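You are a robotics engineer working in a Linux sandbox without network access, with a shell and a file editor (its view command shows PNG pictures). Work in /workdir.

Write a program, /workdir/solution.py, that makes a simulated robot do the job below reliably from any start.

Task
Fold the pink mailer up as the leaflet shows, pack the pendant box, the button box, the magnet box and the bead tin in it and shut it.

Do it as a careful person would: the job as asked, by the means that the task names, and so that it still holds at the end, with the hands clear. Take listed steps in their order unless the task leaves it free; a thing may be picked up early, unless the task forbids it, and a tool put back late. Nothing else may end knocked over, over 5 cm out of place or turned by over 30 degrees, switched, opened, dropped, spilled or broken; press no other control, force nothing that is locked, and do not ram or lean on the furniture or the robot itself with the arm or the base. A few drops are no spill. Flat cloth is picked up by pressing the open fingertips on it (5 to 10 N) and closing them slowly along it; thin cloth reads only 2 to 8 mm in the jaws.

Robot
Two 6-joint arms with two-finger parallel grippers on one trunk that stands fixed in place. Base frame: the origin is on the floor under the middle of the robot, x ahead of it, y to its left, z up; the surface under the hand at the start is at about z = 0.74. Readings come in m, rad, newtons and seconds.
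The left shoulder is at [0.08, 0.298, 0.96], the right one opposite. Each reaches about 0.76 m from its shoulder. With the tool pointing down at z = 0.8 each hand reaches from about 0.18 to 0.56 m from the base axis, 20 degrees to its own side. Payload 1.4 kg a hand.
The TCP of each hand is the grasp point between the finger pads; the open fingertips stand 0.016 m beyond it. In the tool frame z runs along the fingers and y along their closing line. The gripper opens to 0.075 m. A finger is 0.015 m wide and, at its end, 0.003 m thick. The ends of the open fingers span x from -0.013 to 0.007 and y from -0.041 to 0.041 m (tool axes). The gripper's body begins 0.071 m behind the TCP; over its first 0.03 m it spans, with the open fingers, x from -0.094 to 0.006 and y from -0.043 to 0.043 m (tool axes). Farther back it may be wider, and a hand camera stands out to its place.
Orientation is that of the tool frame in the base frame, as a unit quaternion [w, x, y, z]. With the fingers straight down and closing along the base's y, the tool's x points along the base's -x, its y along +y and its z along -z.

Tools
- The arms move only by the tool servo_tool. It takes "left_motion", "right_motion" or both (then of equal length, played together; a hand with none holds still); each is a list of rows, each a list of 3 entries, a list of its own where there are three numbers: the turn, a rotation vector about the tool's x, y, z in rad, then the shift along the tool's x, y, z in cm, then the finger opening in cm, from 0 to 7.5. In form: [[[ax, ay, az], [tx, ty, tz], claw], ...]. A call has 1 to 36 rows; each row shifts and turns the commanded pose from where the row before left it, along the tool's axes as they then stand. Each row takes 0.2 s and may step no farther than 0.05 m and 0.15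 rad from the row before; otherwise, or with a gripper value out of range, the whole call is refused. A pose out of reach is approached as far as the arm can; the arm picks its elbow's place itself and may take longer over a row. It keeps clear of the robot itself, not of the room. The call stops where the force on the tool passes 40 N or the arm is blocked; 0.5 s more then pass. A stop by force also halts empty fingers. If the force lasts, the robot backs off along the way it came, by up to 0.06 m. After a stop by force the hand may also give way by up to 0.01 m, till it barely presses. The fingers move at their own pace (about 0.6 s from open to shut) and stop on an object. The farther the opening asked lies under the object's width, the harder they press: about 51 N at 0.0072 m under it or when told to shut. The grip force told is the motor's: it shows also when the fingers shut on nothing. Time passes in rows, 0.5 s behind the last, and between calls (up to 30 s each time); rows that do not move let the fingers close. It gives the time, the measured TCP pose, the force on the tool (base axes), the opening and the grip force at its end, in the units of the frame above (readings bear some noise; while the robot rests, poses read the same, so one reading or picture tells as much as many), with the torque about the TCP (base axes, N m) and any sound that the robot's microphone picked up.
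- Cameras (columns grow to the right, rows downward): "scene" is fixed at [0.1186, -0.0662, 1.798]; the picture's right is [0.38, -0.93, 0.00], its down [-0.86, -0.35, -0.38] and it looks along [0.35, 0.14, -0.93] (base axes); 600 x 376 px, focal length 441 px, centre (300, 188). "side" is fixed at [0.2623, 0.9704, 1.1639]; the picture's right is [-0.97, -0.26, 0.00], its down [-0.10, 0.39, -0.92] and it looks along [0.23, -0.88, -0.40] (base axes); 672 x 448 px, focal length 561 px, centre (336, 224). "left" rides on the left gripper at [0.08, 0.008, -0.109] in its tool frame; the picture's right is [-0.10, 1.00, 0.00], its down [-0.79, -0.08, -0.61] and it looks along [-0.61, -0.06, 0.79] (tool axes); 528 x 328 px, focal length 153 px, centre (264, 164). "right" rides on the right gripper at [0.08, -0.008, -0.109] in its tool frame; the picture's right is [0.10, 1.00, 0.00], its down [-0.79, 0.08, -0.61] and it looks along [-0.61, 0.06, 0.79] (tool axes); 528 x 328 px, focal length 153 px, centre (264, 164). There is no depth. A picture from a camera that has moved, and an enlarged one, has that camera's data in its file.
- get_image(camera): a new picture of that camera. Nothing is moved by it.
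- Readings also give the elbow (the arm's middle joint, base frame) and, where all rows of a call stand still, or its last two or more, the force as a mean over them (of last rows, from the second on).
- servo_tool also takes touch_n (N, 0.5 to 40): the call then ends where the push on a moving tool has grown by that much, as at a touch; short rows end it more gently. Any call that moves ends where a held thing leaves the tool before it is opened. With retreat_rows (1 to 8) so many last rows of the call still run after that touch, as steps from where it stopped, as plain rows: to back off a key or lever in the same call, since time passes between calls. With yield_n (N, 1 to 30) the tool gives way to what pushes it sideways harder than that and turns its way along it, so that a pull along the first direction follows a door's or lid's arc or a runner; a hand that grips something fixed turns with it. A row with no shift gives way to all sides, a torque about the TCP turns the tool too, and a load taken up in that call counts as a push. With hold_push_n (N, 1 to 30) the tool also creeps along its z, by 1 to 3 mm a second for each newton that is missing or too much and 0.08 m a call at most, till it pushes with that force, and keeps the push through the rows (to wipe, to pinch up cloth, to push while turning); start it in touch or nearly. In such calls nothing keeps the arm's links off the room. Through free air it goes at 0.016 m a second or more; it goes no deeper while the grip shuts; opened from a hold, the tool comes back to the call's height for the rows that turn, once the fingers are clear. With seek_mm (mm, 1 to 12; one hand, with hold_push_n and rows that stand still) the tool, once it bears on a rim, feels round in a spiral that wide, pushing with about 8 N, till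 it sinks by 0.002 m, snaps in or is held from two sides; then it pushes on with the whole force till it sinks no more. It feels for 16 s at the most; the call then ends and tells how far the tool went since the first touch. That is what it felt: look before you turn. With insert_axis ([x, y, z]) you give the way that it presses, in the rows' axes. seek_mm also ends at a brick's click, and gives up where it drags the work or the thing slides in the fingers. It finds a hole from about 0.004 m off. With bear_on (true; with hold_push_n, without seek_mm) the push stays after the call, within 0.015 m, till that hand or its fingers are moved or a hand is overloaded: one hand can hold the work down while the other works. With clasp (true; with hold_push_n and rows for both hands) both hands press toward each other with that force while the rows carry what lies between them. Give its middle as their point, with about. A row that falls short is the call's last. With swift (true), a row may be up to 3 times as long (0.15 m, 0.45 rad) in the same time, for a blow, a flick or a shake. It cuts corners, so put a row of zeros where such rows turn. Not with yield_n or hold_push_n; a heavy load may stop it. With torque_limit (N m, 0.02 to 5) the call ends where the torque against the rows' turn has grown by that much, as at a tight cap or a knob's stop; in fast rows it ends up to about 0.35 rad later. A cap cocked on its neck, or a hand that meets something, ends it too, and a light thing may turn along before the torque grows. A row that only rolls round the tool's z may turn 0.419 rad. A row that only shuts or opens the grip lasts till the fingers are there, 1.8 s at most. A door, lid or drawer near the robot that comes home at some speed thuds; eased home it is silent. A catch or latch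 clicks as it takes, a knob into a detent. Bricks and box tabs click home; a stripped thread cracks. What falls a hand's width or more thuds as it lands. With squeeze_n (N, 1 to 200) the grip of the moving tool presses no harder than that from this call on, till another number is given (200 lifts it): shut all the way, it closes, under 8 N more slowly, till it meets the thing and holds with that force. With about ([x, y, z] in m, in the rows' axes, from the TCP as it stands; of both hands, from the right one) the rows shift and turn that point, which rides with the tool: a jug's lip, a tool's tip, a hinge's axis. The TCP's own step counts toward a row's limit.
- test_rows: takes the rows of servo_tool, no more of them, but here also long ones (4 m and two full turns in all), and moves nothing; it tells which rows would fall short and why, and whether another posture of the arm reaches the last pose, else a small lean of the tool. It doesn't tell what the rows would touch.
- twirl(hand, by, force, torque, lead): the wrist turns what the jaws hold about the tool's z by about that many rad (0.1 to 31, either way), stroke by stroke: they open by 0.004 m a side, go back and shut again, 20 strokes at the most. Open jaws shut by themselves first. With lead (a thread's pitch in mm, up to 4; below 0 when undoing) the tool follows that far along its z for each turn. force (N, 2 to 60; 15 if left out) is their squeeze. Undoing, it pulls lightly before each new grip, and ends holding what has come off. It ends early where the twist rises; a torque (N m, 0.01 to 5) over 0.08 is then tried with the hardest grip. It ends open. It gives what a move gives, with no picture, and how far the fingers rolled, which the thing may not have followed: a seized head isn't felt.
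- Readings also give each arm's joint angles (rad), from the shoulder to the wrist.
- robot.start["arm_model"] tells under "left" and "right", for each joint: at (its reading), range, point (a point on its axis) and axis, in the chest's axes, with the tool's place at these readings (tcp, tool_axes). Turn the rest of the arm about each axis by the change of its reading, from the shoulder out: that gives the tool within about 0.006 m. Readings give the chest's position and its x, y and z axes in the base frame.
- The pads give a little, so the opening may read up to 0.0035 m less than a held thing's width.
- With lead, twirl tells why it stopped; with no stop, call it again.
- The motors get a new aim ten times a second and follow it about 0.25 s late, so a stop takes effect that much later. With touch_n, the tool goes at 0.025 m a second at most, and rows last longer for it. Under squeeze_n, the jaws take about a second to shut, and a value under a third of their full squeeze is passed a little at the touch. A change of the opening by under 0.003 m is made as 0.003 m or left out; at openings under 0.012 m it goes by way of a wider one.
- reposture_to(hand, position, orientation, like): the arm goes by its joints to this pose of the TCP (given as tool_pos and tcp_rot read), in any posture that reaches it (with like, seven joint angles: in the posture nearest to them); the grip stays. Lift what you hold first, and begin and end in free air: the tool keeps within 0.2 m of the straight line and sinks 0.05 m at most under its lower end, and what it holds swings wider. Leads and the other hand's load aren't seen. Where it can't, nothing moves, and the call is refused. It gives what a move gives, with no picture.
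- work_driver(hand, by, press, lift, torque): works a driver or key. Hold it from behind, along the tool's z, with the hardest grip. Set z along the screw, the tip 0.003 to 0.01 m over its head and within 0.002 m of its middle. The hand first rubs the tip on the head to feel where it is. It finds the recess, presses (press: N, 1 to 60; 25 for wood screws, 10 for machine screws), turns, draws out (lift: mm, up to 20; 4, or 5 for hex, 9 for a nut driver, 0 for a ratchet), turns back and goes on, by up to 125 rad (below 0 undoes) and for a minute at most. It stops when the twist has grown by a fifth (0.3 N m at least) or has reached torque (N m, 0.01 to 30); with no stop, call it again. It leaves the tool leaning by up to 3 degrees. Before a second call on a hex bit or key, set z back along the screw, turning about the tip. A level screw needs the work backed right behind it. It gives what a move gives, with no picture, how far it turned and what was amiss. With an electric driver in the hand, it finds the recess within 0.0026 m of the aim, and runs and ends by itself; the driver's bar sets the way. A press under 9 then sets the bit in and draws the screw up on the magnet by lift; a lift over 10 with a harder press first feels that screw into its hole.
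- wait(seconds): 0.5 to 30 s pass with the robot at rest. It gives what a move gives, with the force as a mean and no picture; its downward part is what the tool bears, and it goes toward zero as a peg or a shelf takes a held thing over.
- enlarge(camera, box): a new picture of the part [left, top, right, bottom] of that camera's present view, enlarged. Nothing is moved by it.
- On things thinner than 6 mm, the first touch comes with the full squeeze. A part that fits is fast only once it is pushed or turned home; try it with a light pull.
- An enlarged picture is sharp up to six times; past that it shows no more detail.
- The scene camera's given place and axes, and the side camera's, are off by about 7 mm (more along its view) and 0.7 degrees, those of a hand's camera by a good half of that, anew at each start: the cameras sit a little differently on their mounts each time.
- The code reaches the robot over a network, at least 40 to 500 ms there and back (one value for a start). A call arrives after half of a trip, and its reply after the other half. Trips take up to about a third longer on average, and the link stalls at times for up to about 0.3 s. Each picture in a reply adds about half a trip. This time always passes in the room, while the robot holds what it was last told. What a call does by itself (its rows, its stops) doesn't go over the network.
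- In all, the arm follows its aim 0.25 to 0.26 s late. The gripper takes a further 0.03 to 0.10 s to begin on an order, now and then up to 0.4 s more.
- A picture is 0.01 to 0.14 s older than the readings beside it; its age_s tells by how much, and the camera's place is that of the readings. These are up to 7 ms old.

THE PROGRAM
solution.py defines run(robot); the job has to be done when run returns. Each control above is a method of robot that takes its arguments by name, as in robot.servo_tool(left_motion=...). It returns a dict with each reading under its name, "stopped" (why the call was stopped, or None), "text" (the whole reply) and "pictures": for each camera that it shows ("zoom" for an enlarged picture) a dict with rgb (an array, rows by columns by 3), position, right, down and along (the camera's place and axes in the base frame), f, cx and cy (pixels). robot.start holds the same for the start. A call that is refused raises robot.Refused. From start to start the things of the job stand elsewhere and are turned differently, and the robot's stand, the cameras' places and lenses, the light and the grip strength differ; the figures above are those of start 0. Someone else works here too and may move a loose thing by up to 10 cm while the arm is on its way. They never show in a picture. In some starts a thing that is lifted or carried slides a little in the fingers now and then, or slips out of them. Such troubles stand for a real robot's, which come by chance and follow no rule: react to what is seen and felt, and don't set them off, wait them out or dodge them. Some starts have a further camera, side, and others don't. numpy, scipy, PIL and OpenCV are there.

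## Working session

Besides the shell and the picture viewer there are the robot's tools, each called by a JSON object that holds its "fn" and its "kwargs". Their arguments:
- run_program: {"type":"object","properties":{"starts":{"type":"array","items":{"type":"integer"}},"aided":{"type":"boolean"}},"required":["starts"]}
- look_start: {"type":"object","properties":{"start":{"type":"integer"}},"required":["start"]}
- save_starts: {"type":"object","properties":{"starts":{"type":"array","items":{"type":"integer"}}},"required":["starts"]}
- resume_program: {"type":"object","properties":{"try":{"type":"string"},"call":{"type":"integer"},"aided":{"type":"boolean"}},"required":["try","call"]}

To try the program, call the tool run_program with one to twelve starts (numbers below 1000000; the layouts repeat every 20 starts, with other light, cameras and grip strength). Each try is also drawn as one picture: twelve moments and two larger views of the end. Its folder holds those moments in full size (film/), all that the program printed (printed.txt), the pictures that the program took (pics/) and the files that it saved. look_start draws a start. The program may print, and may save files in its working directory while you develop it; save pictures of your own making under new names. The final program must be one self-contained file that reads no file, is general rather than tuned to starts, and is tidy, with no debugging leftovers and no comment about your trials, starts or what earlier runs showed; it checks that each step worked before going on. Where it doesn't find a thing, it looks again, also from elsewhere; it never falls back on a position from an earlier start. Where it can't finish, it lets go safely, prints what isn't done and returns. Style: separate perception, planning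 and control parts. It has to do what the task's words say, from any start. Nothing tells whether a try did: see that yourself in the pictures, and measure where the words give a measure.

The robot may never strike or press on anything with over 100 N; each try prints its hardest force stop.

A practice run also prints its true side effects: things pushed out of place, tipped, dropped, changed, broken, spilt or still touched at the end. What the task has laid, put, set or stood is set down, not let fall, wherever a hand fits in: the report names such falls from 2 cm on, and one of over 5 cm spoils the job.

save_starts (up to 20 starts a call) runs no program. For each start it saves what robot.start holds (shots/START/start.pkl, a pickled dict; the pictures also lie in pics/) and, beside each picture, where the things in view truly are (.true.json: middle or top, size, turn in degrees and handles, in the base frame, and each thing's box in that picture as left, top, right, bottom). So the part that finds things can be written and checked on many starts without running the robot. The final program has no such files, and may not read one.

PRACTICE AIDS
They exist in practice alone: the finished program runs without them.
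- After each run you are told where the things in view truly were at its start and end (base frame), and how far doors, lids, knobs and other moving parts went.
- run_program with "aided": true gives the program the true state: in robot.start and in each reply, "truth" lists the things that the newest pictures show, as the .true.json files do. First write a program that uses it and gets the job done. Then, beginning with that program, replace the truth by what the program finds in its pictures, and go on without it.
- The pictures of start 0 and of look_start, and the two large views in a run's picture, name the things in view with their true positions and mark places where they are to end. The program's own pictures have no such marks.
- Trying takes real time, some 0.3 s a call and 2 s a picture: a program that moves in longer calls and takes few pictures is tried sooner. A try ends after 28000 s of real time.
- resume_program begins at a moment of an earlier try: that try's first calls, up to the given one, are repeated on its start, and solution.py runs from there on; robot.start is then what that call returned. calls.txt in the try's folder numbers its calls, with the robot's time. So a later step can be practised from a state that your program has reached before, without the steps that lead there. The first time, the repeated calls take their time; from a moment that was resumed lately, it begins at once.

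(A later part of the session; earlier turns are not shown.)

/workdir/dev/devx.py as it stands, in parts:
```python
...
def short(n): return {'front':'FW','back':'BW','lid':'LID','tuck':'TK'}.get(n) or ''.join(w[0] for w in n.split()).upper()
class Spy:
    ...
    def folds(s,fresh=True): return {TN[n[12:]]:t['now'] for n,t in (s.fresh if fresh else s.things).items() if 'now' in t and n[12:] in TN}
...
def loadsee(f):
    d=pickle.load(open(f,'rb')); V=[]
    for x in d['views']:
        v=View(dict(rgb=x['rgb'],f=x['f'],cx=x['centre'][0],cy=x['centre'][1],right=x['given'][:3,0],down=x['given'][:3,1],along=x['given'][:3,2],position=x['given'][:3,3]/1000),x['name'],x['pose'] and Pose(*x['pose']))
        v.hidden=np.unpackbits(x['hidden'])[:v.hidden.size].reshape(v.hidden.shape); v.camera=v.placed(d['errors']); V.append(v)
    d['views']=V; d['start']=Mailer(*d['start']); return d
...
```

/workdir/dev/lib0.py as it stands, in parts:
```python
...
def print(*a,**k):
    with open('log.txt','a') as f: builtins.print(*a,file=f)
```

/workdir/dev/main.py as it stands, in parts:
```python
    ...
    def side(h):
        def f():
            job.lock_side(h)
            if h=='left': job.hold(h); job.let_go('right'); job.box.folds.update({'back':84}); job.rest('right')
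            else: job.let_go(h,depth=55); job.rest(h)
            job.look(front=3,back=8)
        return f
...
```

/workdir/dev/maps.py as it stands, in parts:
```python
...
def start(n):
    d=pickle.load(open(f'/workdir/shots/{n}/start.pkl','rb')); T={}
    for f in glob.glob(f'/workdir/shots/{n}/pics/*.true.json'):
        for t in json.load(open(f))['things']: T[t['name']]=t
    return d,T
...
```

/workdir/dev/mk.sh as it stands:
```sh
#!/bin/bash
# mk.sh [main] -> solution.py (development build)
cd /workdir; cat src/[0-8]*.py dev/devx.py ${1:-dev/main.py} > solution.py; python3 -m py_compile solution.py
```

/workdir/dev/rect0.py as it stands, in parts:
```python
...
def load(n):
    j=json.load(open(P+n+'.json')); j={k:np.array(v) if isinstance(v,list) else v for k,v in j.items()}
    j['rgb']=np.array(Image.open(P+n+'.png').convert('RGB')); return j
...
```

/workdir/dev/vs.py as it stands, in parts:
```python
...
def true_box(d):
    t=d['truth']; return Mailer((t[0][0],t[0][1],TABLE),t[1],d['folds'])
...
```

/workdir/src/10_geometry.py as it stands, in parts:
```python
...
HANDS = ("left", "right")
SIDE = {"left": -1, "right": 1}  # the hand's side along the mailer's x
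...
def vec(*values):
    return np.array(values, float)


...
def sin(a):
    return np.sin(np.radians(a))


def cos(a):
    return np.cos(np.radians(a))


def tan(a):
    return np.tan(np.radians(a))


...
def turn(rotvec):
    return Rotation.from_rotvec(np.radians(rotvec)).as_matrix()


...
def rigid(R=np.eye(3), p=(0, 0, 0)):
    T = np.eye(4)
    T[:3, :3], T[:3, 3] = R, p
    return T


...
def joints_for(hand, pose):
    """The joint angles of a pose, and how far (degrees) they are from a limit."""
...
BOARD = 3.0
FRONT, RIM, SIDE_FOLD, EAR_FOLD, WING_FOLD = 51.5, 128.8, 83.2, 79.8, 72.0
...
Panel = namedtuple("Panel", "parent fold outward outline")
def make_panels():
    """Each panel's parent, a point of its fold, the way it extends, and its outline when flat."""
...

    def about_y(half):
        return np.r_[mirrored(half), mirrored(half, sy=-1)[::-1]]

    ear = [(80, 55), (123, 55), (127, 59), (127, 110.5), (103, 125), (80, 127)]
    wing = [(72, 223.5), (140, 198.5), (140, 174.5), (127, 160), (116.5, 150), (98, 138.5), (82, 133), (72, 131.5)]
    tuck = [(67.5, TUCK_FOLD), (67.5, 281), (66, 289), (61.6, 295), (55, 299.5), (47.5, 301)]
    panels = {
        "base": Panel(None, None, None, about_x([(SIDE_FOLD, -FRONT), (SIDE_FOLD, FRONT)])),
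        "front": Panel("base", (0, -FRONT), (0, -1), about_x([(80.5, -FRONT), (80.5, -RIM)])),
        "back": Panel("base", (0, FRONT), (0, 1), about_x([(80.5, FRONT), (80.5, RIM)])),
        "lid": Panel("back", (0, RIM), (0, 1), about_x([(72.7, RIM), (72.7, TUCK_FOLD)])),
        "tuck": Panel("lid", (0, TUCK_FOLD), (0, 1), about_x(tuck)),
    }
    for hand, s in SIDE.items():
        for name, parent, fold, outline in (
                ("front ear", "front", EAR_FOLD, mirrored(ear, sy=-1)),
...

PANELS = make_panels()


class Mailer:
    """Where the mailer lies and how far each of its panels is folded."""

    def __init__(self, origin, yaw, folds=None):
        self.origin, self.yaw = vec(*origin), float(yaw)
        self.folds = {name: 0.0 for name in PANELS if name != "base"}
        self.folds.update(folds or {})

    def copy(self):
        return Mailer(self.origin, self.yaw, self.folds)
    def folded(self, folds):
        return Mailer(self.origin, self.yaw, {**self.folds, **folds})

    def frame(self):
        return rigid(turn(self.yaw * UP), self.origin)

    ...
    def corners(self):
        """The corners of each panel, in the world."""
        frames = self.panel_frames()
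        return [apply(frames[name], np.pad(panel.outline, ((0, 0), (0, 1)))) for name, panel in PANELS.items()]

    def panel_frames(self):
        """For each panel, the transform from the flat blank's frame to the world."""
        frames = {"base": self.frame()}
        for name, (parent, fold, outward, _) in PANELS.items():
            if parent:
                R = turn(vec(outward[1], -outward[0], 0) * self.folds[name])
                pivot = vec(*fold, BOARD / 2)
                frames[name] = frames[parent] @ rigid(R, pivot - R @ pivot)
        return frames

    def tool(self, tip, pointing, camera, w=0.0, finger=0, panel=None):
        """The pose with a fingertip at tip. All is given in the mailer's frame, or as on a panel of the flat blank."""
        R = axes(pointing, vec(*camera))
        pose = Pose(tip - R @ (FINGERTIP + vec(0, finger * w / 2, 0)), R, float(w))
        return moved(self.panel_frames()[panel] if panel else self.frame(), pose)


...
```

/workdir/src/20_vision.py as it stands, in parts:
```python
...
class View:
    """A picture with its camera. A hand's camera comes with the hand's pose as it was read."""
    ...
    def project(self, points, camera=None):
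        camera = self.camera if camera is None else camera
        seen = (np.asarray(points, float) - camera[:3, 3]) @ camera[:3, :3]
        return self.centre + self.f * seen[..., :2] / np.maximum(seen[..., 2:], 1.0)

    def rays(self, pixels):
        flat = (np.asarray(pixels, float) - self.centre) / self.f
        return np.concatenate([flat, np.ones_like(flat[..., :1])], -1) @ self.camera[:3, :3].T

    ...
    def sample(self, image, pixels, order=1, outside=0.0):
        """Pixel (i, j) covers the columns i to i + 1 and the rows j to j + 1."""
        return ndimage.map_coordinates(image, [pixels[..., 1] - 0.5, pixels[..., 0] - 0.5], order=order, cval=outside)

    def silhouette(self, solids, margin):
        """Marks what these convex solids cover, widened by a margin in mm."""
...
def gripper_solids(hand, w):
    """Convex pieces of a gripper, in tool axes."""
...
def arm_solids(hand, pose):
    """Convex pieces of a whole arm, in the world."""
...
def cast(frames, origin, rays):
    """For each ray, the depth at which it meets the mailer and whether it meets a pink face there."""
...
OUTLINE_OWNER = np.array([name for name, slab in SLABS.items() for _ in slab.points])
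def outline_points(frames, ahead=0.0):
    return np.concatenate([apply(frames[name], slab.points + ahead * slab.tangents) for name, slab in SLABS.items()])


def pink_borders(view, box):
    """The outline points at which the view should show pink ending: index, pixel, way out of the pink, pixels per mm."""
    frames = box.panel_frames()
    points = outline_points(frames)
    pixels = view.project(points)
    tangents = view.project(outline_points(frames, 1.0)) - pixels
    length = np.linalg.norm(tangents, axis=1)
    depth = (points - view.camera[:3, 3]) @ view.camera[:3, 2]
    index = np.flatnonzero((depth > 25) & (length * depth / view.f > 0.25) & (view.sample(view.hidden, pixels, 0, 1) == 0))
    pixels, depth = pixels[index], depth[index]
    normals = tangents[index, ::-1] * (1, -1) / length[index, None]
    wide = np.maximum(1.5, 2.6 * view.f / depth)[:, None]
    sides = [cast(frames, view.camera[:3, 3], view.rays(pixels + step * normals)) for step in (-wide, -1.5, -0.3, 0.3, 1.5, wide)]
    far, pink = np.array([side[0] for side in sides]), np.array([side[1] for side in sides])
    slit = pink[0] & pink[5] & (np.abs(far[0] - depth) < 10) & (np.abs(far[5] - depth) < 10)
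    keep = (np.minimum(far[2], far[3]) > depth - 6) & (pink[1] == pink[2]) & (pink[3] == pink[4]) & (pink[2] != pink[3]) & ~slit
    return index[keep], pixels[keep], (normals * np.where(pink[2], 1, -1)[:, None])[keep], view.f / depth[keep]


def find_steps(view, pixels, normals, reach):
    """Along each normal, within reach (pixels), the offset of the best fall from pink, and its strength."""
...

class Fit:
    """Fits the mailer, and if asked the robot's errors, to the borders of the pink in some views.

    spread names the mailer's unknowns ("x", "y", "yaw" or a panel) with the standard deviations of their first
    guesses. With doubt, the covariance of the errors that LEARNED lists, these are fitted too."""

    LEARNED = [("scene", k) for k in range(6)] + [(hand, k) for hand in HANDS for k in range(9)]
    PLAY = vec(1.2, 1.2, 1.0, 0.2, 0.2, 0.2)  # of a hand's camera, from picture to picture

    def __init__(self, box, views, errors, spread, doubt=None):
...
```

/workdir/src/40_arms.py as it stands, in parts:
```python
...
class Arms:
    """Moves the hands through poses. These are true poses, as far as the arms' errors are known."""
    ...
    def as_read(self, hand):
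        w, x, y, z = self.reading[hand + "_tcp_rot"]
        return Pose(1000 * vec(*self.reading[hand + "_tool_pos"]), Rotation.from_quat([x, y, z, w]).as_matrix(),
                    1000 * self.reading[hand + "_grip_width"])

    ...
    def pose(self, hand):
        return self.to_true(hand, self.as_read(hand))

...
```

View /workdir/pics/m.png

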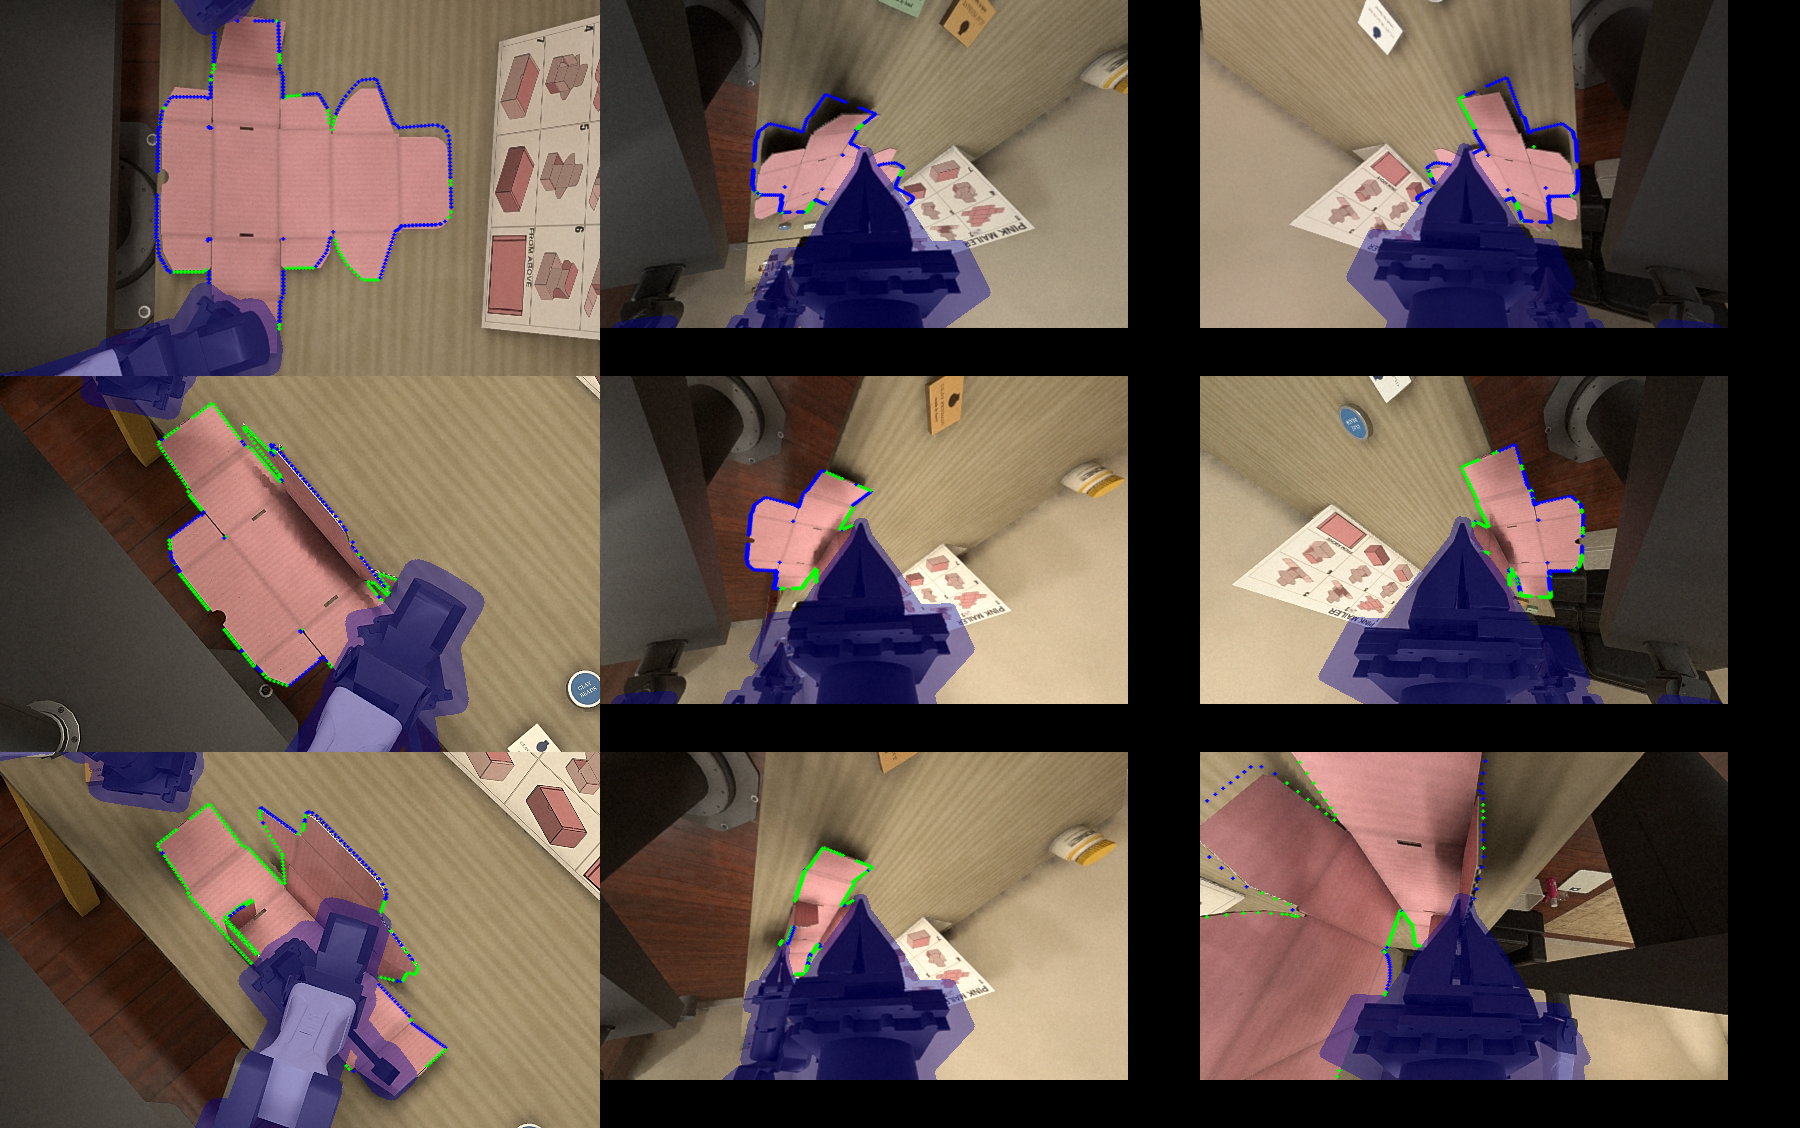

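```bash
cd /workdir && cat > dev/restpose.py <<'E'
import sys; sys.path.insert(0,'/workdir'); from solution import *
import itertools
pics=[pickle.load(open('shots/%d/start.pkl'%k,'rb'))['pictures'] for k in range(20)]
S0=pickle.load(open('shots/0/start.pkl','rb'))
class R: start=S0
A=Arms(R)
W={h:View(pics[0][h],h,A.as_read(h)) for h in HANDS}
cam={h:np.linalg.inv(rigid(W[h].pose.R,W[h].pose.p))@W[h].given for h in HANDS}
SC=[View(p['scene']) for p in pics]
print(np.array([v.given[:3,3] for v in SC]).round().T)
states=[Mailer((340,0,740),-90,{'left inner':35,'right inner':35,'back':27}),Mailer((440,0,740),-90,{'left inner':35,'right inner':35,'back':85,'front':85})]
def hid(h,w):
    v=W[h]; v.camera=cam[h]; return v.silhouette(gripper_solids(h,w)[:8],3)
H={(h,w):hid(h,w) for h in HANDS for w in (0,75)}
def evalp(x,y,z,lean,fw,roll,w=0,scene=False):
    out=[];lee=99;sc=[]
    for b in states:
        P=outline_points(b.panel_frames())[::3]
        poses={}
        for h in HANDS:
            s=SIDE[h]; p=poses[h]=b.tool((s*x,y,z),(-s*tan(lean),tan(fw),-1),(s*sin(roll),-cos(roll),0),w)
            lee=min(lee,joints_for(h,p)[1])
            c=rigid(p.R,p.p)@cam[h]; px=W[h].project(P,c); d=(P-c[:3,3])@c[:3,2]
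            out.append(((W[h].sample(H[h,w],px,0,1)==0)&(d>20)).mean())
        if scene:
            for v in SC:
                m=v.silhouette(arm_solids('left',poses['left'])+arm_solids('right',poses['right']),10); sc.append((v.sample(m,v.project(P),0,1)==0).mean())
    return np.round([np.mean(out),lee]+([np.mean(sc),np.min(sc)] if scene else []),2)
print('now',evalp(250,-20,170,6,19,55,0,True))
res=[]
for c in itertools.product((260,300),(-20,-60,-100),(170,200),(20,35,50),(0,15,30),(-30,0,30,60)):
    e=evalp(*c)
    if e[1]>12: res.append((e[0],c))
res.sort(reverse=True)
for e,c in res[:14]: print(c,evalp(*c,0,True).tolist())
E
python3 dev/restpose.py
```

```text
[[ 119.  147.  368.  392.  155.  192.   28.  130.  184.   70.  130.  133.   38.  236.  174.  726.  193.  704.  340.   90.]
 [ -66.  176.  305. -164.  346.   97.  -50.   89. -229.   13. -316. -100.  -42.   19. -114.   46.  -65.  178. -115.   27.]
 [1798. 1850. 1699. 2134. 2107. 1802. 1751. 1770. 1796. 1716. 2096. 1700. 1742. 1798. 2137. 1819. 1827. 1747. 1762. 2174.]]
now [ 0.7 44.1  0.9  0.8]
(300, -20, 170, 20, 0, 0) [1.0, 14.54, 1.0, 1.0]
(300, -60, 200, 50, 15, -30) [1.0, 12.07, 1.0, 1.0]
(300, -60, 200, 35, 15, 0) [1.0, 21.16, 1.0, 1.0]
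(300, -60, 200, 20, 15, 0) [1.0, 27.16, 1.0, 1.0]
(300, -60, 170, 50, 15, -30) [1.0, 18.87, 1.0, 1.0]
(300, -60, 170, 35, 15, 0) [1.0, 28.32, 1.0, 1.0]
(300, -60, 170, 35, 0, -30) [1.0, 14.7, 1.0, 1.0]
(300, -60, 170, 20, 15, 0) [1.0, 34.33, 1.0, 1.0]
(300, -100, 200, 20, 15, 0) [1.0, 23.3, 1.0, 1.0]
(300, -100, 200, 20, 0, -30) [1.0, 14.91, 1.0, 1.0]
(300, -100, 170, 20, 30, 0) [1.0, 30.65, 1.0, 1.0]
(300, -100, 170, 20, 15, 0) [1.0, 30.52, 1.0, 1.0]
(260, -60, 200, 20, 15, 0) [1.0, 30.63, 1.0, 0.98]
(260, -60, 170, 20, 15, 0) [1.0, 37.85, 1.0, 0.98]
```

```bash
cd /workdir && python3 - <<'E'
p='src/10_geometry.py'; s=open(p).read()
s=s.replace('''"base": Panel(None, None, None, about_x''','''"base": Panel(None, (0, FRONT), (0, -1), about_x''')
s=s.replace('''        self.folds = {name: 0.0 for name in PANELS if name != "base"}
''','''        self.folds = dict.fromkeys(PANELS, 0.0)
''')
s=s.replace('''    """Where the mailer lies and how far each of its panels is folded."""''','''    """Where the mailer lies and how far each of its panels is folded. The base's fold is how far it rocks on its back edge."""''')
s=s.replace('''        frames = {"base": self.frame()}
        for name, (parent, fold, outward, _) in PANELS.items():
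            if parent:
                R = turn(vec(outward[1], -outward[0], 0) * self.folds[name])
                pivot = vec(*fold, BOARD / 2)
                frames[name] = frames[parent] @ rigid(R, pivot - R @ pivot)
        return frames
''','''        frames = {None: self.frame()}
        turns = turn([vec(outward[1], -outward[0], 0) * self.folds[name] for name, (_, _, outward, _) in PANELS.items()])
        for (name, panel), R in zip(PANELS.items(), turns):
            pivot = vec(*panel.fold, BOARD / 2)
            frames[name] = frames[panel.parent] @ rigid(R, pivot - R @ pivot)
        return frames
''')
s=s.replace('''PANELS = make_panels()
''','''PANELS = make_panels()


def hanging_on(name):
    """A panel and all that turn with it."""
    return [name] + [other for child, panel in PANELS.items() if panel.parent == name for other in hanging_on(child)]
''')
open(p,'w').write(s)
p='src/20_vision.py'; s=open(p).read()
s=s.replace('''def pink_borders(view, box):
    """The outline points at which the view should show pink ending: index, pixel, way out of the pink, pixels per mm."""
    frames = box.panel_frames()
    points = outline_points(frames)
    pixels = view.project(points)
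    tangents = view.project(outline_points(frames, 1.0)) - pixels
    length = np.linalg.norm(tangents, axis=1)
    depth = (points - view.camera[:3, 3]) @ view.camera[:3, 2]
    index = np.flatnonzero((depth > 25) & (length * depth / view.f > 0.25) & (view.sample(view.hidden, pixels, 0, 1) == 0))
    pixels, depth = pixels[index], depth[index]
    normals = tangents[index, ::-1] * (1, -1) / length[index, None]
    wide = np.maximum(1.5, 2.6 * view.f / depth)[:, None]
    sides = [cast(frames, view.camera[:3, 3], view.rays(pixels + step * normals)) for step in (-wide, -1.5, -0.3, 0.3, 1.5, wide)]
    far, pink = np.array([side[0] for side in sides]), np.array([side[1] for side in sides])
''','''def pink_borders(view, box, chosen=True):
    """The outline points at which the view should show pink ending: index, pixel, way out of the pink, pixels per mm."""
    frames = box.panel_frames()
    points = outline_points(frames)
    pixels = view.project(points)
    tangents = view.project(outline_points(frames, 1.0)) - pixels
    length = np.linalg.norm(tangents, axis=1)
    depth = (points - view.camera[:3, 3]) @ view.camera[:3, 2]
    index = np.flatnonzero(chosen & (depth > 25) & (length * depth / view.f > 0.25) & (view.sample(view.hidden, pixels, 0, 1) == 0))
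    pixels, depth = pixels[index], depth[index]
    normals = tangents[index, ::-1] * (1, -1) / length[index, None]
    wide = np.maximum(1.5, 2.6 * view.f / depth)[:, None]
    beside = np.concatenate([pixels + step * normals for step in (-wide, -1.5, -0.3, 0.3, 1.5, wide)])
    far, pink = (values.reshape(6, -1) for values in cast(frames, view.camera[:3, 3], view.rays(beside)))
''')
s=s.replace('''class Fit:
''','''def pink_votes(view, box):
    """For each pixel, 1 if it is as pink as the mailer, -1 if it is not, and 0 if that can't be told."""
    near = (view.silhouette(box.corners(), 30) > 0) & (view.hidden == 0)
    level = np.percentile(view.pink[near], 80) if near.any() else 0.0
    return np.clip((view.pink - level + 0.085) / 0.02, -1, 1) * (view.hidden == 0)


def evidence(view, votes, box, chosen):
    """How well a view bears out the mailer: by the pink that it covers, and by the chosen outline points."""
    index, pixels, normals, scale = pink_borders(view, box, chosen)
    total = (votes * view.silhouette(box.corners(), 0)).sum() * (np.linalg.norm(box.origin - view.camera[:3, 3]) / view.f) ** 2 / 80
    if len(index):
        offsets, strength = find_steps(view, pixels, normals, np.clip(4 * scale, 2.5, 80))
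        total += (strength * np.exp(-(offsets / np.hypot(1, 3 * scale)) ** 2) - 0.35).sum()
    return total


def scan_fold(views, box, name, angles):
    """The angle of one fold that the views bear out best. Where they tell little, the angle stays."""
    chosen, votes = np.isin(OUTLINE_OWNER, hanging_on(name)), [pink_votes(view, box) for view in views]
    angles = np.r_[box.folds[name], angles]
    totals = vec(*[sum(evidence(*seen, box.folded({name: a}), chosen) for seen in zip(views, votes)) for a in angles])
    totals[0] += 4
    return angles[totals.argmax()]


class Fit:
''')
open(p,'w').write(s)
E
dev/mk.sh; cat > dev/scan.py <<'E'
import sys; sys.path.insert(0,'/workdir'); from solution import *
from dev.vs import true_box
import glob,random
def curve(views,box,name,angles):
    chosen, votes = np.isin(OUTLINE_OWNER, hanging_on(name)), [pink_votes(view, box) for view in views]
    return vec(*[sum(evidence(*seen, box.folded({name: a}), chosen) for seen in zip(views, votes)) for a in angles])
RANGE={'front':(0,110,3),'back':(0,110,2),'lid':(-20,100,3),'tuck':(-10,120,3),'ear':(-60,140,5),'wing':(-10,140,4),'inner':(0,100,3),'outer':(0,90,3)}
fs=sorted(glob.glob('runs/059*/see_*.pkl')); n=0
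for f in fs:
    d=loadsee(f)
    if d['truth'] is None or max(d['start'].folds.values())==0: continue
    n+=1
    if n%4!=int(sys.argv[1]): continue
    b=true_box(d); V=[v for v in d['views'] if v.pose is None or v.pose.p[2]>860]
    t0=time.time(); o=''
    for name in ('back','front','left inner','left back ear','left front ear','right back ear','left wing'):
        A=np.arange(*RANGE[name.split()[-1]]); c=curve(V,b,name,A); k=c.argmax(); far=np.abs(A-A[k])>15
        o+=' %s %d/%.0f(%.0f)'%(short(name),A[k],b.folds[name],c[k]-c[far].max())+('!!' if abs(A[k]-b.folds[name])>6 else '')
    print(f[9:-4],o,'%.0fs'%(time.time()-t0),flush=True)
E
python3 dev/scan.py 0 & python3 dev/scan.py 2; wait
```

```text
start10/see_138  BW 28/27(239) FW 0/0(80) LI 27/29(96) LBE 0/1(18) LFE 10/-0(26)!! RBE 15/21(14)!! LW 2/0(20) 6s
start10/see_171  BW 92/93(221) FW 36/35(273) LI 30/30(123) LBE -40/-36(4) LFE 5/1(66) RBE -35/-36(18) LW -2/1(31) 6s
start10/see_234  BW 80/80(224) FW 87/87(20) LI 30/29(93) LBE -40/-36(16) LFE 90/90(10) RBE -35/-36(19) LW 2/1(27) 4s
start10/see_202  BW 88/88(266) FW 87/86(116) LI 30/29(161) LBE -35/-36(10) LFE -10/-10(44) RBE -40/-36(18) LW 2/1(24) 6s
start10/see_285  BW 66/64(297) FW 90/90(38) LI 72/88(0)!! LBE -25/-26(9) LFE 5/90(0)!! RBE 30/29(24) LW 6/1(26) 4s
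start10/see_327  BW 64/64(236) FW 90/90(45) LI 9/89(3)!! LBE -25/-25(12) LFE 80/90(2)!! RBE 85/89(17) LW -2/1(20) 6s
start11/see_141  BW 28/27(166) FW 0/0(245) LI 30/31(123) LBE 10/1(15)!! LFE 0/1(45) RBE 20/22(26) LW 10/0(5)!! 6s
start11/see_174  BW 96/95(185) FW 33/33(316) LI 27/29(130) LBE -35/-38(16) LFE 0/1(62) RBE -40/-38(19) LW 2/1(32) 5s
start11/see_240  BW 82/80(180) FW 87/87(29) LI 33/29(105) LBE -40/-38(22) LFE 90/90(10) RBE -60/-38(0)!! LW -2/-1(26) 4s
start11/see_206  BW 88/87(141) FW 87/87(106) LI 27/29(148) LBE -35/-38(21) LFE -10/-11(44) RBE -40/-38(21) LW 6/1(28) 6s
start11/see_291  BW 78/76(168) FW 87/89(35) LI 9/89(4)!! LBE -35/-43(0)!! LFE 10/90(6)!! RBE -30/-30(31) LW 2/-1(26) 3s
start11/see_330  BW 78/76(212) FW 87/89(23) LI 12/90(9)!! LBE -40/-42(18) LFE 80/90(3)!! RBE -45/-41(33) LW 6/-1(25)!! 5s
start11/see_460  BW 78/77(509) FW 93/90(143) LI 18/90(1)!! LBE -40/-41(13) LFE 85/90(0) RBE -20/-41(0)!! LW 94/95(13) 4s
start16/see_105  BW 0/0(262) FW 3/0(129) LI 27/27(116) LBE 5/0(29) LFE 0/0(44) RBE 0/0(29) LW -2/0(39) 6s
start16/see_138  BW 96/95(329) FW 0/1(140) LI 24/25(115) LBE -35/-37(5) LFE 0/1(55) RBE -40/-37(11) LW 6/1(12) 6s
start16/see_174  BW 90/89(277) FW 33/34(290) LI 21/24(107) LBE -35/-37(13) LFE 0/1(59) RBE -35/-37(13) LW 6/1(27) 5s
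start16/see_209  BW 88/87(205) FW 87/88(29) LI 24/24(69) LBE -35/-37(15) LFE 90/92(9) RBE -60/-37(0)!! LW 6/1(25) 3s
start2/see_126  BW 0/0(325) FW 9/0(135)!! LI 24/23(129) LBE -5/0(19) LFE 5/0(29) RBE 5/0(8) LW -2/0(38) 5s
start3/see_115  BW 0/26(73)!! FW 30/0(50)!! LI 42/29(26)!! LBE -10/1(8)!! LFE 45/1(11)!! RBE 10/22(17)!! LW -10/0(2)!! 5s
start3/see_148  BW 80/80(333) FW 33/32(286) LI 24/26(135) LBE -5/-4(33) LFE 0/1(65) RBE -5/-2(37) LW 2/1(24) 5s
start3/see_180  BW 80/79(316) FW 87/85(34) LI 27/26(122) LBE -5/-4(30) LFE -5/-8(27) RBE 0/-2(23) LW 2/1(25) 5s
start3/see_210  BW 84/82(232) FW 90/88(11) LI 27/26(72) LBE 80/84(6) LFE 95/90(10) RBE -5/-2(9) LW 6/1(22) 4s
start6/see_140  BW 28/27(144) FW 0/0(210) LI 33/33(133) LBE 5/1(26) LFE 5/1(71) RBE 20/22(14) LW 6/0(19) 6s
start6/see_173  BW 94/94(272) FW 33/32(326) LI 33/33(143) LBE -35/-36(19) LFE 0/1(50) RBE -40/-36(21) LW 2/1(28) 6s
start6/see_204  BW 82/81(146) FW 87/88(114) LI 33/33(130) LBE -30/-36(24) LFE -15/-13(47) RBE -40/-36(23) LW 6/1(21) 6s
start6/see_238  BW 80/78(120) FW 87/88(27) LI 24/27(101) LBE 5/4(23) LFE 90/92(11) RBE -60/-35(0)!! LW 6/-0(22)!! 4s
```

```bash
cd /workdir && cat dev/dry.py dev/chk.py; sed -n 1,200p dev/card.py | grep -n "^def \|^class "
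```

```text
"""dry.py x y yaw [from] : runs solution.py on an ideal robot and reports reach / clearance problems"""
import os,sys; os.environ['DRY']='1'
sys.path[:0]=['/workdir','/workdir/dev']
import numpy as np, cv2, builtins
import card as C, model as M, solution as S
from scipy.spatial.transform import Rotation as Rot
KEY={'front':'FW','back':'BW','lid':'L','tuck':'TF'}
for h in S.HANDS:
    k=h[0].upper(); KEY.update({h+' front ear':k+'FE',h+' back ear':k+'BE',h+' wing':k+'LW',h+' outer':k+'OW',h+' top':k+'WT',h+' inner':k+'IW'})
def F_of(job):
    box=job.box; t=job.__dict__.get('tipped',0); f=dict(box.folds)
    T0=box.frame()@S.nudge(S.vec(0,0,0,0,t,0),S.vec(241,0,0)); T0[:3,3]/=1000
    return C.frames({KEY[n]:v for n,v in f.items()},T0)
def below(names): return [KEY[n] for n in KEY if any(m==n or m in (S.PANELS[n].parent,S.PANELS[S.PANELS[n].parent].parent,'back'*(n=='tuck' or 'wing' in n)) for m in names)]
def report(P,job):
    out={}; B={}; F=F_of(job); skip=below(job.__dict__.get('moving',()))
    for h,p in P.items():
        q,m=S.joints_for(h,p); B[h]=M.bodies(h,np.radians(q),p.w/1000)
        out[h[0]+' ik']=(m-6,'%.0f J%d'%(m,np.argmin(np.minimum(q-S.JOINT_LOW,S.JOINT_HIGH-q))+1))
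        lo=C.lowest([b for b in B[h] if b[0] not in('f+','f-')]); out[h[0]+' low']=((lo[0]-.74)*1000-25,'%.0f %s'%((lo[0]-.74)*1000,lo[1]))
        pts=np.vstack([M.ap(T,s.P) for k,s,T in B[h] if k not in('upper',)]); d=np.maximum(pts[:,0]-.13,np.maximum(.80-pts[:,2],pts[:,2]-.87)).min()*1000
        out[h[0]+' stand']=(d-50,'%.0f'%d)
        for n,v in C.clear(B[h],F).items():
            if n in skip or (v[1] in('f+','f-') and np.abs(F[n][2,2])>.99): continue
            out['%s %s'%(h[0],n)]=(v[0]*1000-5,'%.0f %s'%(v[0]*1000,v[1]))
    d=M.dist(B['left'],B['right']); out['gap']=(d[0]*1000-15,'%.0f %s %s'%(d[0]*1000,d[1],d[2]))
    return out
class Fake:
    class Refused(Exception): pass
    def __init__(s,x,y,yaw):
        s.P={'left':S.Pose(S.vec(290,269,951),S.TOOL_DOWN,75.),'right':S.Pose(S.vec(303,-385,950),S.TOOL_DOWN,75.)}; s.t=0; s.job=None; s.shots=[]; s.on=True
        s.start=s.reply(); s.start['truth']=[dict(name='pink mailer',centre=[x,y,.741],yaw=yaw,tilt=0)]; s.start['pictures']={}
    def reply(s,stopped=None):
        r=dict(time=s.t,text='heard: click',stopped=stopped)
        for h,p in s.P.items():
            x,y,z,w=Rot.from_matrix(p.R).as_quat(); low=min(S.fingertip(p,f)[2] for f in(1,-1))
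            r.update({h+'_tool_pos':(p.p+S.UP*max(0,740-low))/1000,h+'_tcp_rot':[w,x,y,z],h+'_grip_width':p.w/1000,h+'_contact_force':[0,0,0]})
        return r
    def wait(s,seconds): s.t+=seconds; return s.reply()
    def real(s): return {h:p._replace(p=p.p+S.UP*max(0,740-min(S.fingertip(p,f)[2] for f in(1,-1)))) for h,p in s.P.items()}
    def servo_tool(s,left_motion=None,right_motion=None,touch_n=None,**k):
        mo={h:m for h,m in(('left',left_motion),('right',right_motion)) if m}; n=len(next(iter(mo.values()))); worst={}; stopped=None; s.t+=.8
        for i in range(n):
            s.t+=.2
            for h,m in mo.items():
                p=s.P[h]; p=S.Pose(p.p+p.R@np.array(m[i][1])*10,p.R@S.turn(np.degrees(m[i][0])),m[i][2]*10)
                low=min(S.fingertip(p,f)[2] for f in(1,-1))
                if touch_n and low<741.5: p=p._replace(p=p.p+S.UP*(741.5-low)); stopped='row %d'%(i+1)
                s.P[h]=p
            if s.on and (i%2==1 or i==n-1 or stopped):
                for key,v in report(s.real(),s.job).items():
                    if v[0]<0 and v[0]<worst.get(key,(0,))[0]: worst[key]=(v[0],v[1]+'@%d/%d'%(i+1,n))
            if stopped: break
        seen=s.__dict__.setdefault('seen',{}); worst={k:v for k,v in worst.items() if v[0]<seen.get(k,3)-3}; seen.update({k:v[0] for k,v in worst.items()})
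        if worst:
            f=sys._getframe()
            while f and (f.f_code.co_name in('servo_tool','f','call','play','move','go','shift','touch_down','settle')): f=f.f_back
            builtins.print('  !%s:%d'%(f.f_code.co_name,f.f_lineno),'; '.join('%s %s'%(k,v[1]) for k,v in worst.items()))
        return s.reply(stopped)
    def snap(s,job):
        if s.on: s.shots.append(({h:(p.p/1000,p.R,p.w/1000) for h,p in s.real().items()},F_of(job)))
if __name__=='__main__':
    x,y,yaw=map(float,sys.argv[1:4]); r=Fake(x,y,yaw); only=sys.argv[4].split(',') if len(sys.argv)>4 else None
    S.say=lambda *a:None; S.snap=lambda job,*a,**k:r.snap(job)
    def ck(job,tag):
        job.moving=()
        r.on=only is None or tag in only; r.seen={}
        if r.on: builtins.print('==',tag,'t%.0f'%r.t)
    S.checkpoint=ck
    class E:
        def __init__(s,a): pass
        def find_flat(s,box=None): return box
        def follow(s,box,*a,**k): return box
    S.Eyes=E; init=S.Job.__init__
    def new(self,*a): init(self,*a); r.job=self; self.box=S.Mailer((x,y,740),yaw)
    S.Job.__init__=new
    S.log=lambda *a:None; S.run(r); builtins.print('time',round(r.t))
    if len(sys.argv)>5:
        im=[C.views(P,F,sys.argv[5],W=330,H=270) for P,F in r.shots]; k=max(1,4//len(sys.argv[5]))
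        im+=[im[0]*0]*(-len(im)%k); cv2.imwrite('/workdir/pics/m.png',np.vstack([np.hstack(im[i:i+k]) for i in range(0,len(im),k)]))
"""design checks: chk(tag, box, left=pose, right=pose, touch=[panels the fingers may touch])"""
import os,sys; os.environ['DRY']='1'; sys.path[:0]=['/workdir','/workdir/dev']
import numpy as np, cv2, card as C, model as M, solution as S
from solution import *
from dry import KEY
SHOTS=[]
def FF(box):
    T0=box.frame().copy(); T0[:3,3]/=1000; return C.frames({KEY[n]:v for n,v in box.folds.items()},T0)
def chk(tag,box,show=False,lim=8,**P):
    F=FF(box); o=str(tag); B={}
    for h,p in P.items():
        q,m=S.joints_for(h,p); B[h]=M.bodies(h,np.radians(q),p.w/1000)
        o+=' |%s'%h[0]
        if m<15: o+=' IK%.0f(J%d)'%(m,np.argmin(np.minimum(q-S.JOINT_LOW,S.JOINT_HIGH-q))+1)
        lo=C.lowest([b for b in B[h] if b[0] not in('f+','f-')])
        if lo[0]<.77: o+=' low%.0f'%((lo[0]-.74)*1000)
        lo=C.lowest([b for b in B[h] if b[0] in('f+','f-')])
        if lo[0]<.748: o+=' flow%.0f'%((lo[0]-.74)*1000)
        pts=np.vstack([M.ap(T,s.P) for k,s,T in B[h] if k!='upper']); d=np.maximum(pts[:,0]-.13,np.maximum(.80-pts[:,2],pts[:,2]-.87)).min()*1000
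        if d<60: o+=' STAND%.0f'%d
        for grp,l in (([b for b in B[h] if b[0] in('f+','f-')],lim/2),([b for b in B[h] if b[0] not in('f+','f-')],lim*1.5)):
            for n,v in C.clear(grp,F).items():
                if v[0]*1000<l: o+=' %s:%s=%.0f'%(n,v[1],v[0]*1000)
    if len(B)==2:
        d=M.dist(B['left'],B['right'])
        if d[0]<.045: o+=' | gap %.0f %s %s'%(d[0]*1000,d[1],d[2])
    print(o)
    if show: SHOTS.append(({h:(p.p/1000,p.R,p.w/1000) for h,p in P.items()},F))
def draw(which='fs',W=330,H=270):
    im=[C.views(P,F,which,W=W,H=H) for P,F in SHOTS]; k=max(1,4//len(which))
    im+=[im[0]*0]*(-len(im)%k); cv2.imwrite('/workdir/pics/m.png',np.vstack([np.hstack(im[i:i+k]) for i in range(0,len(im),k)]))
2:def mir(P,sx=1,sy=1): return [(sx*x,sy*y) for x,y in P]
3:def sym(P): return P+mir(P,-1)[::-1]
4:def symy(P): return P+mir(P,1,-1)[::-1]
19:def frames(ang,T0=np.eye(4)):
26:def _grid(P,step=4):
31:def clear(B,F,only=None):
41:def lowest(B): return min((float(ap(Tb,s.P)[:,2].min()),k) for k,s,Tb in B)
42:def cam(pos,at,f=700,W=600,H=450,up=(0,0,1)):
44:def render(c,arms,F,extra=()):
64:def views(poses,F,which='fs',W=420,H=340):
68:def place(x,y,yaw=-90): return T(rz(rad(yaw)),(x,y,.74))
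69:def pose(T0,X,z,x,w=0,f=0):
73:def check(tag,F,**P):
```

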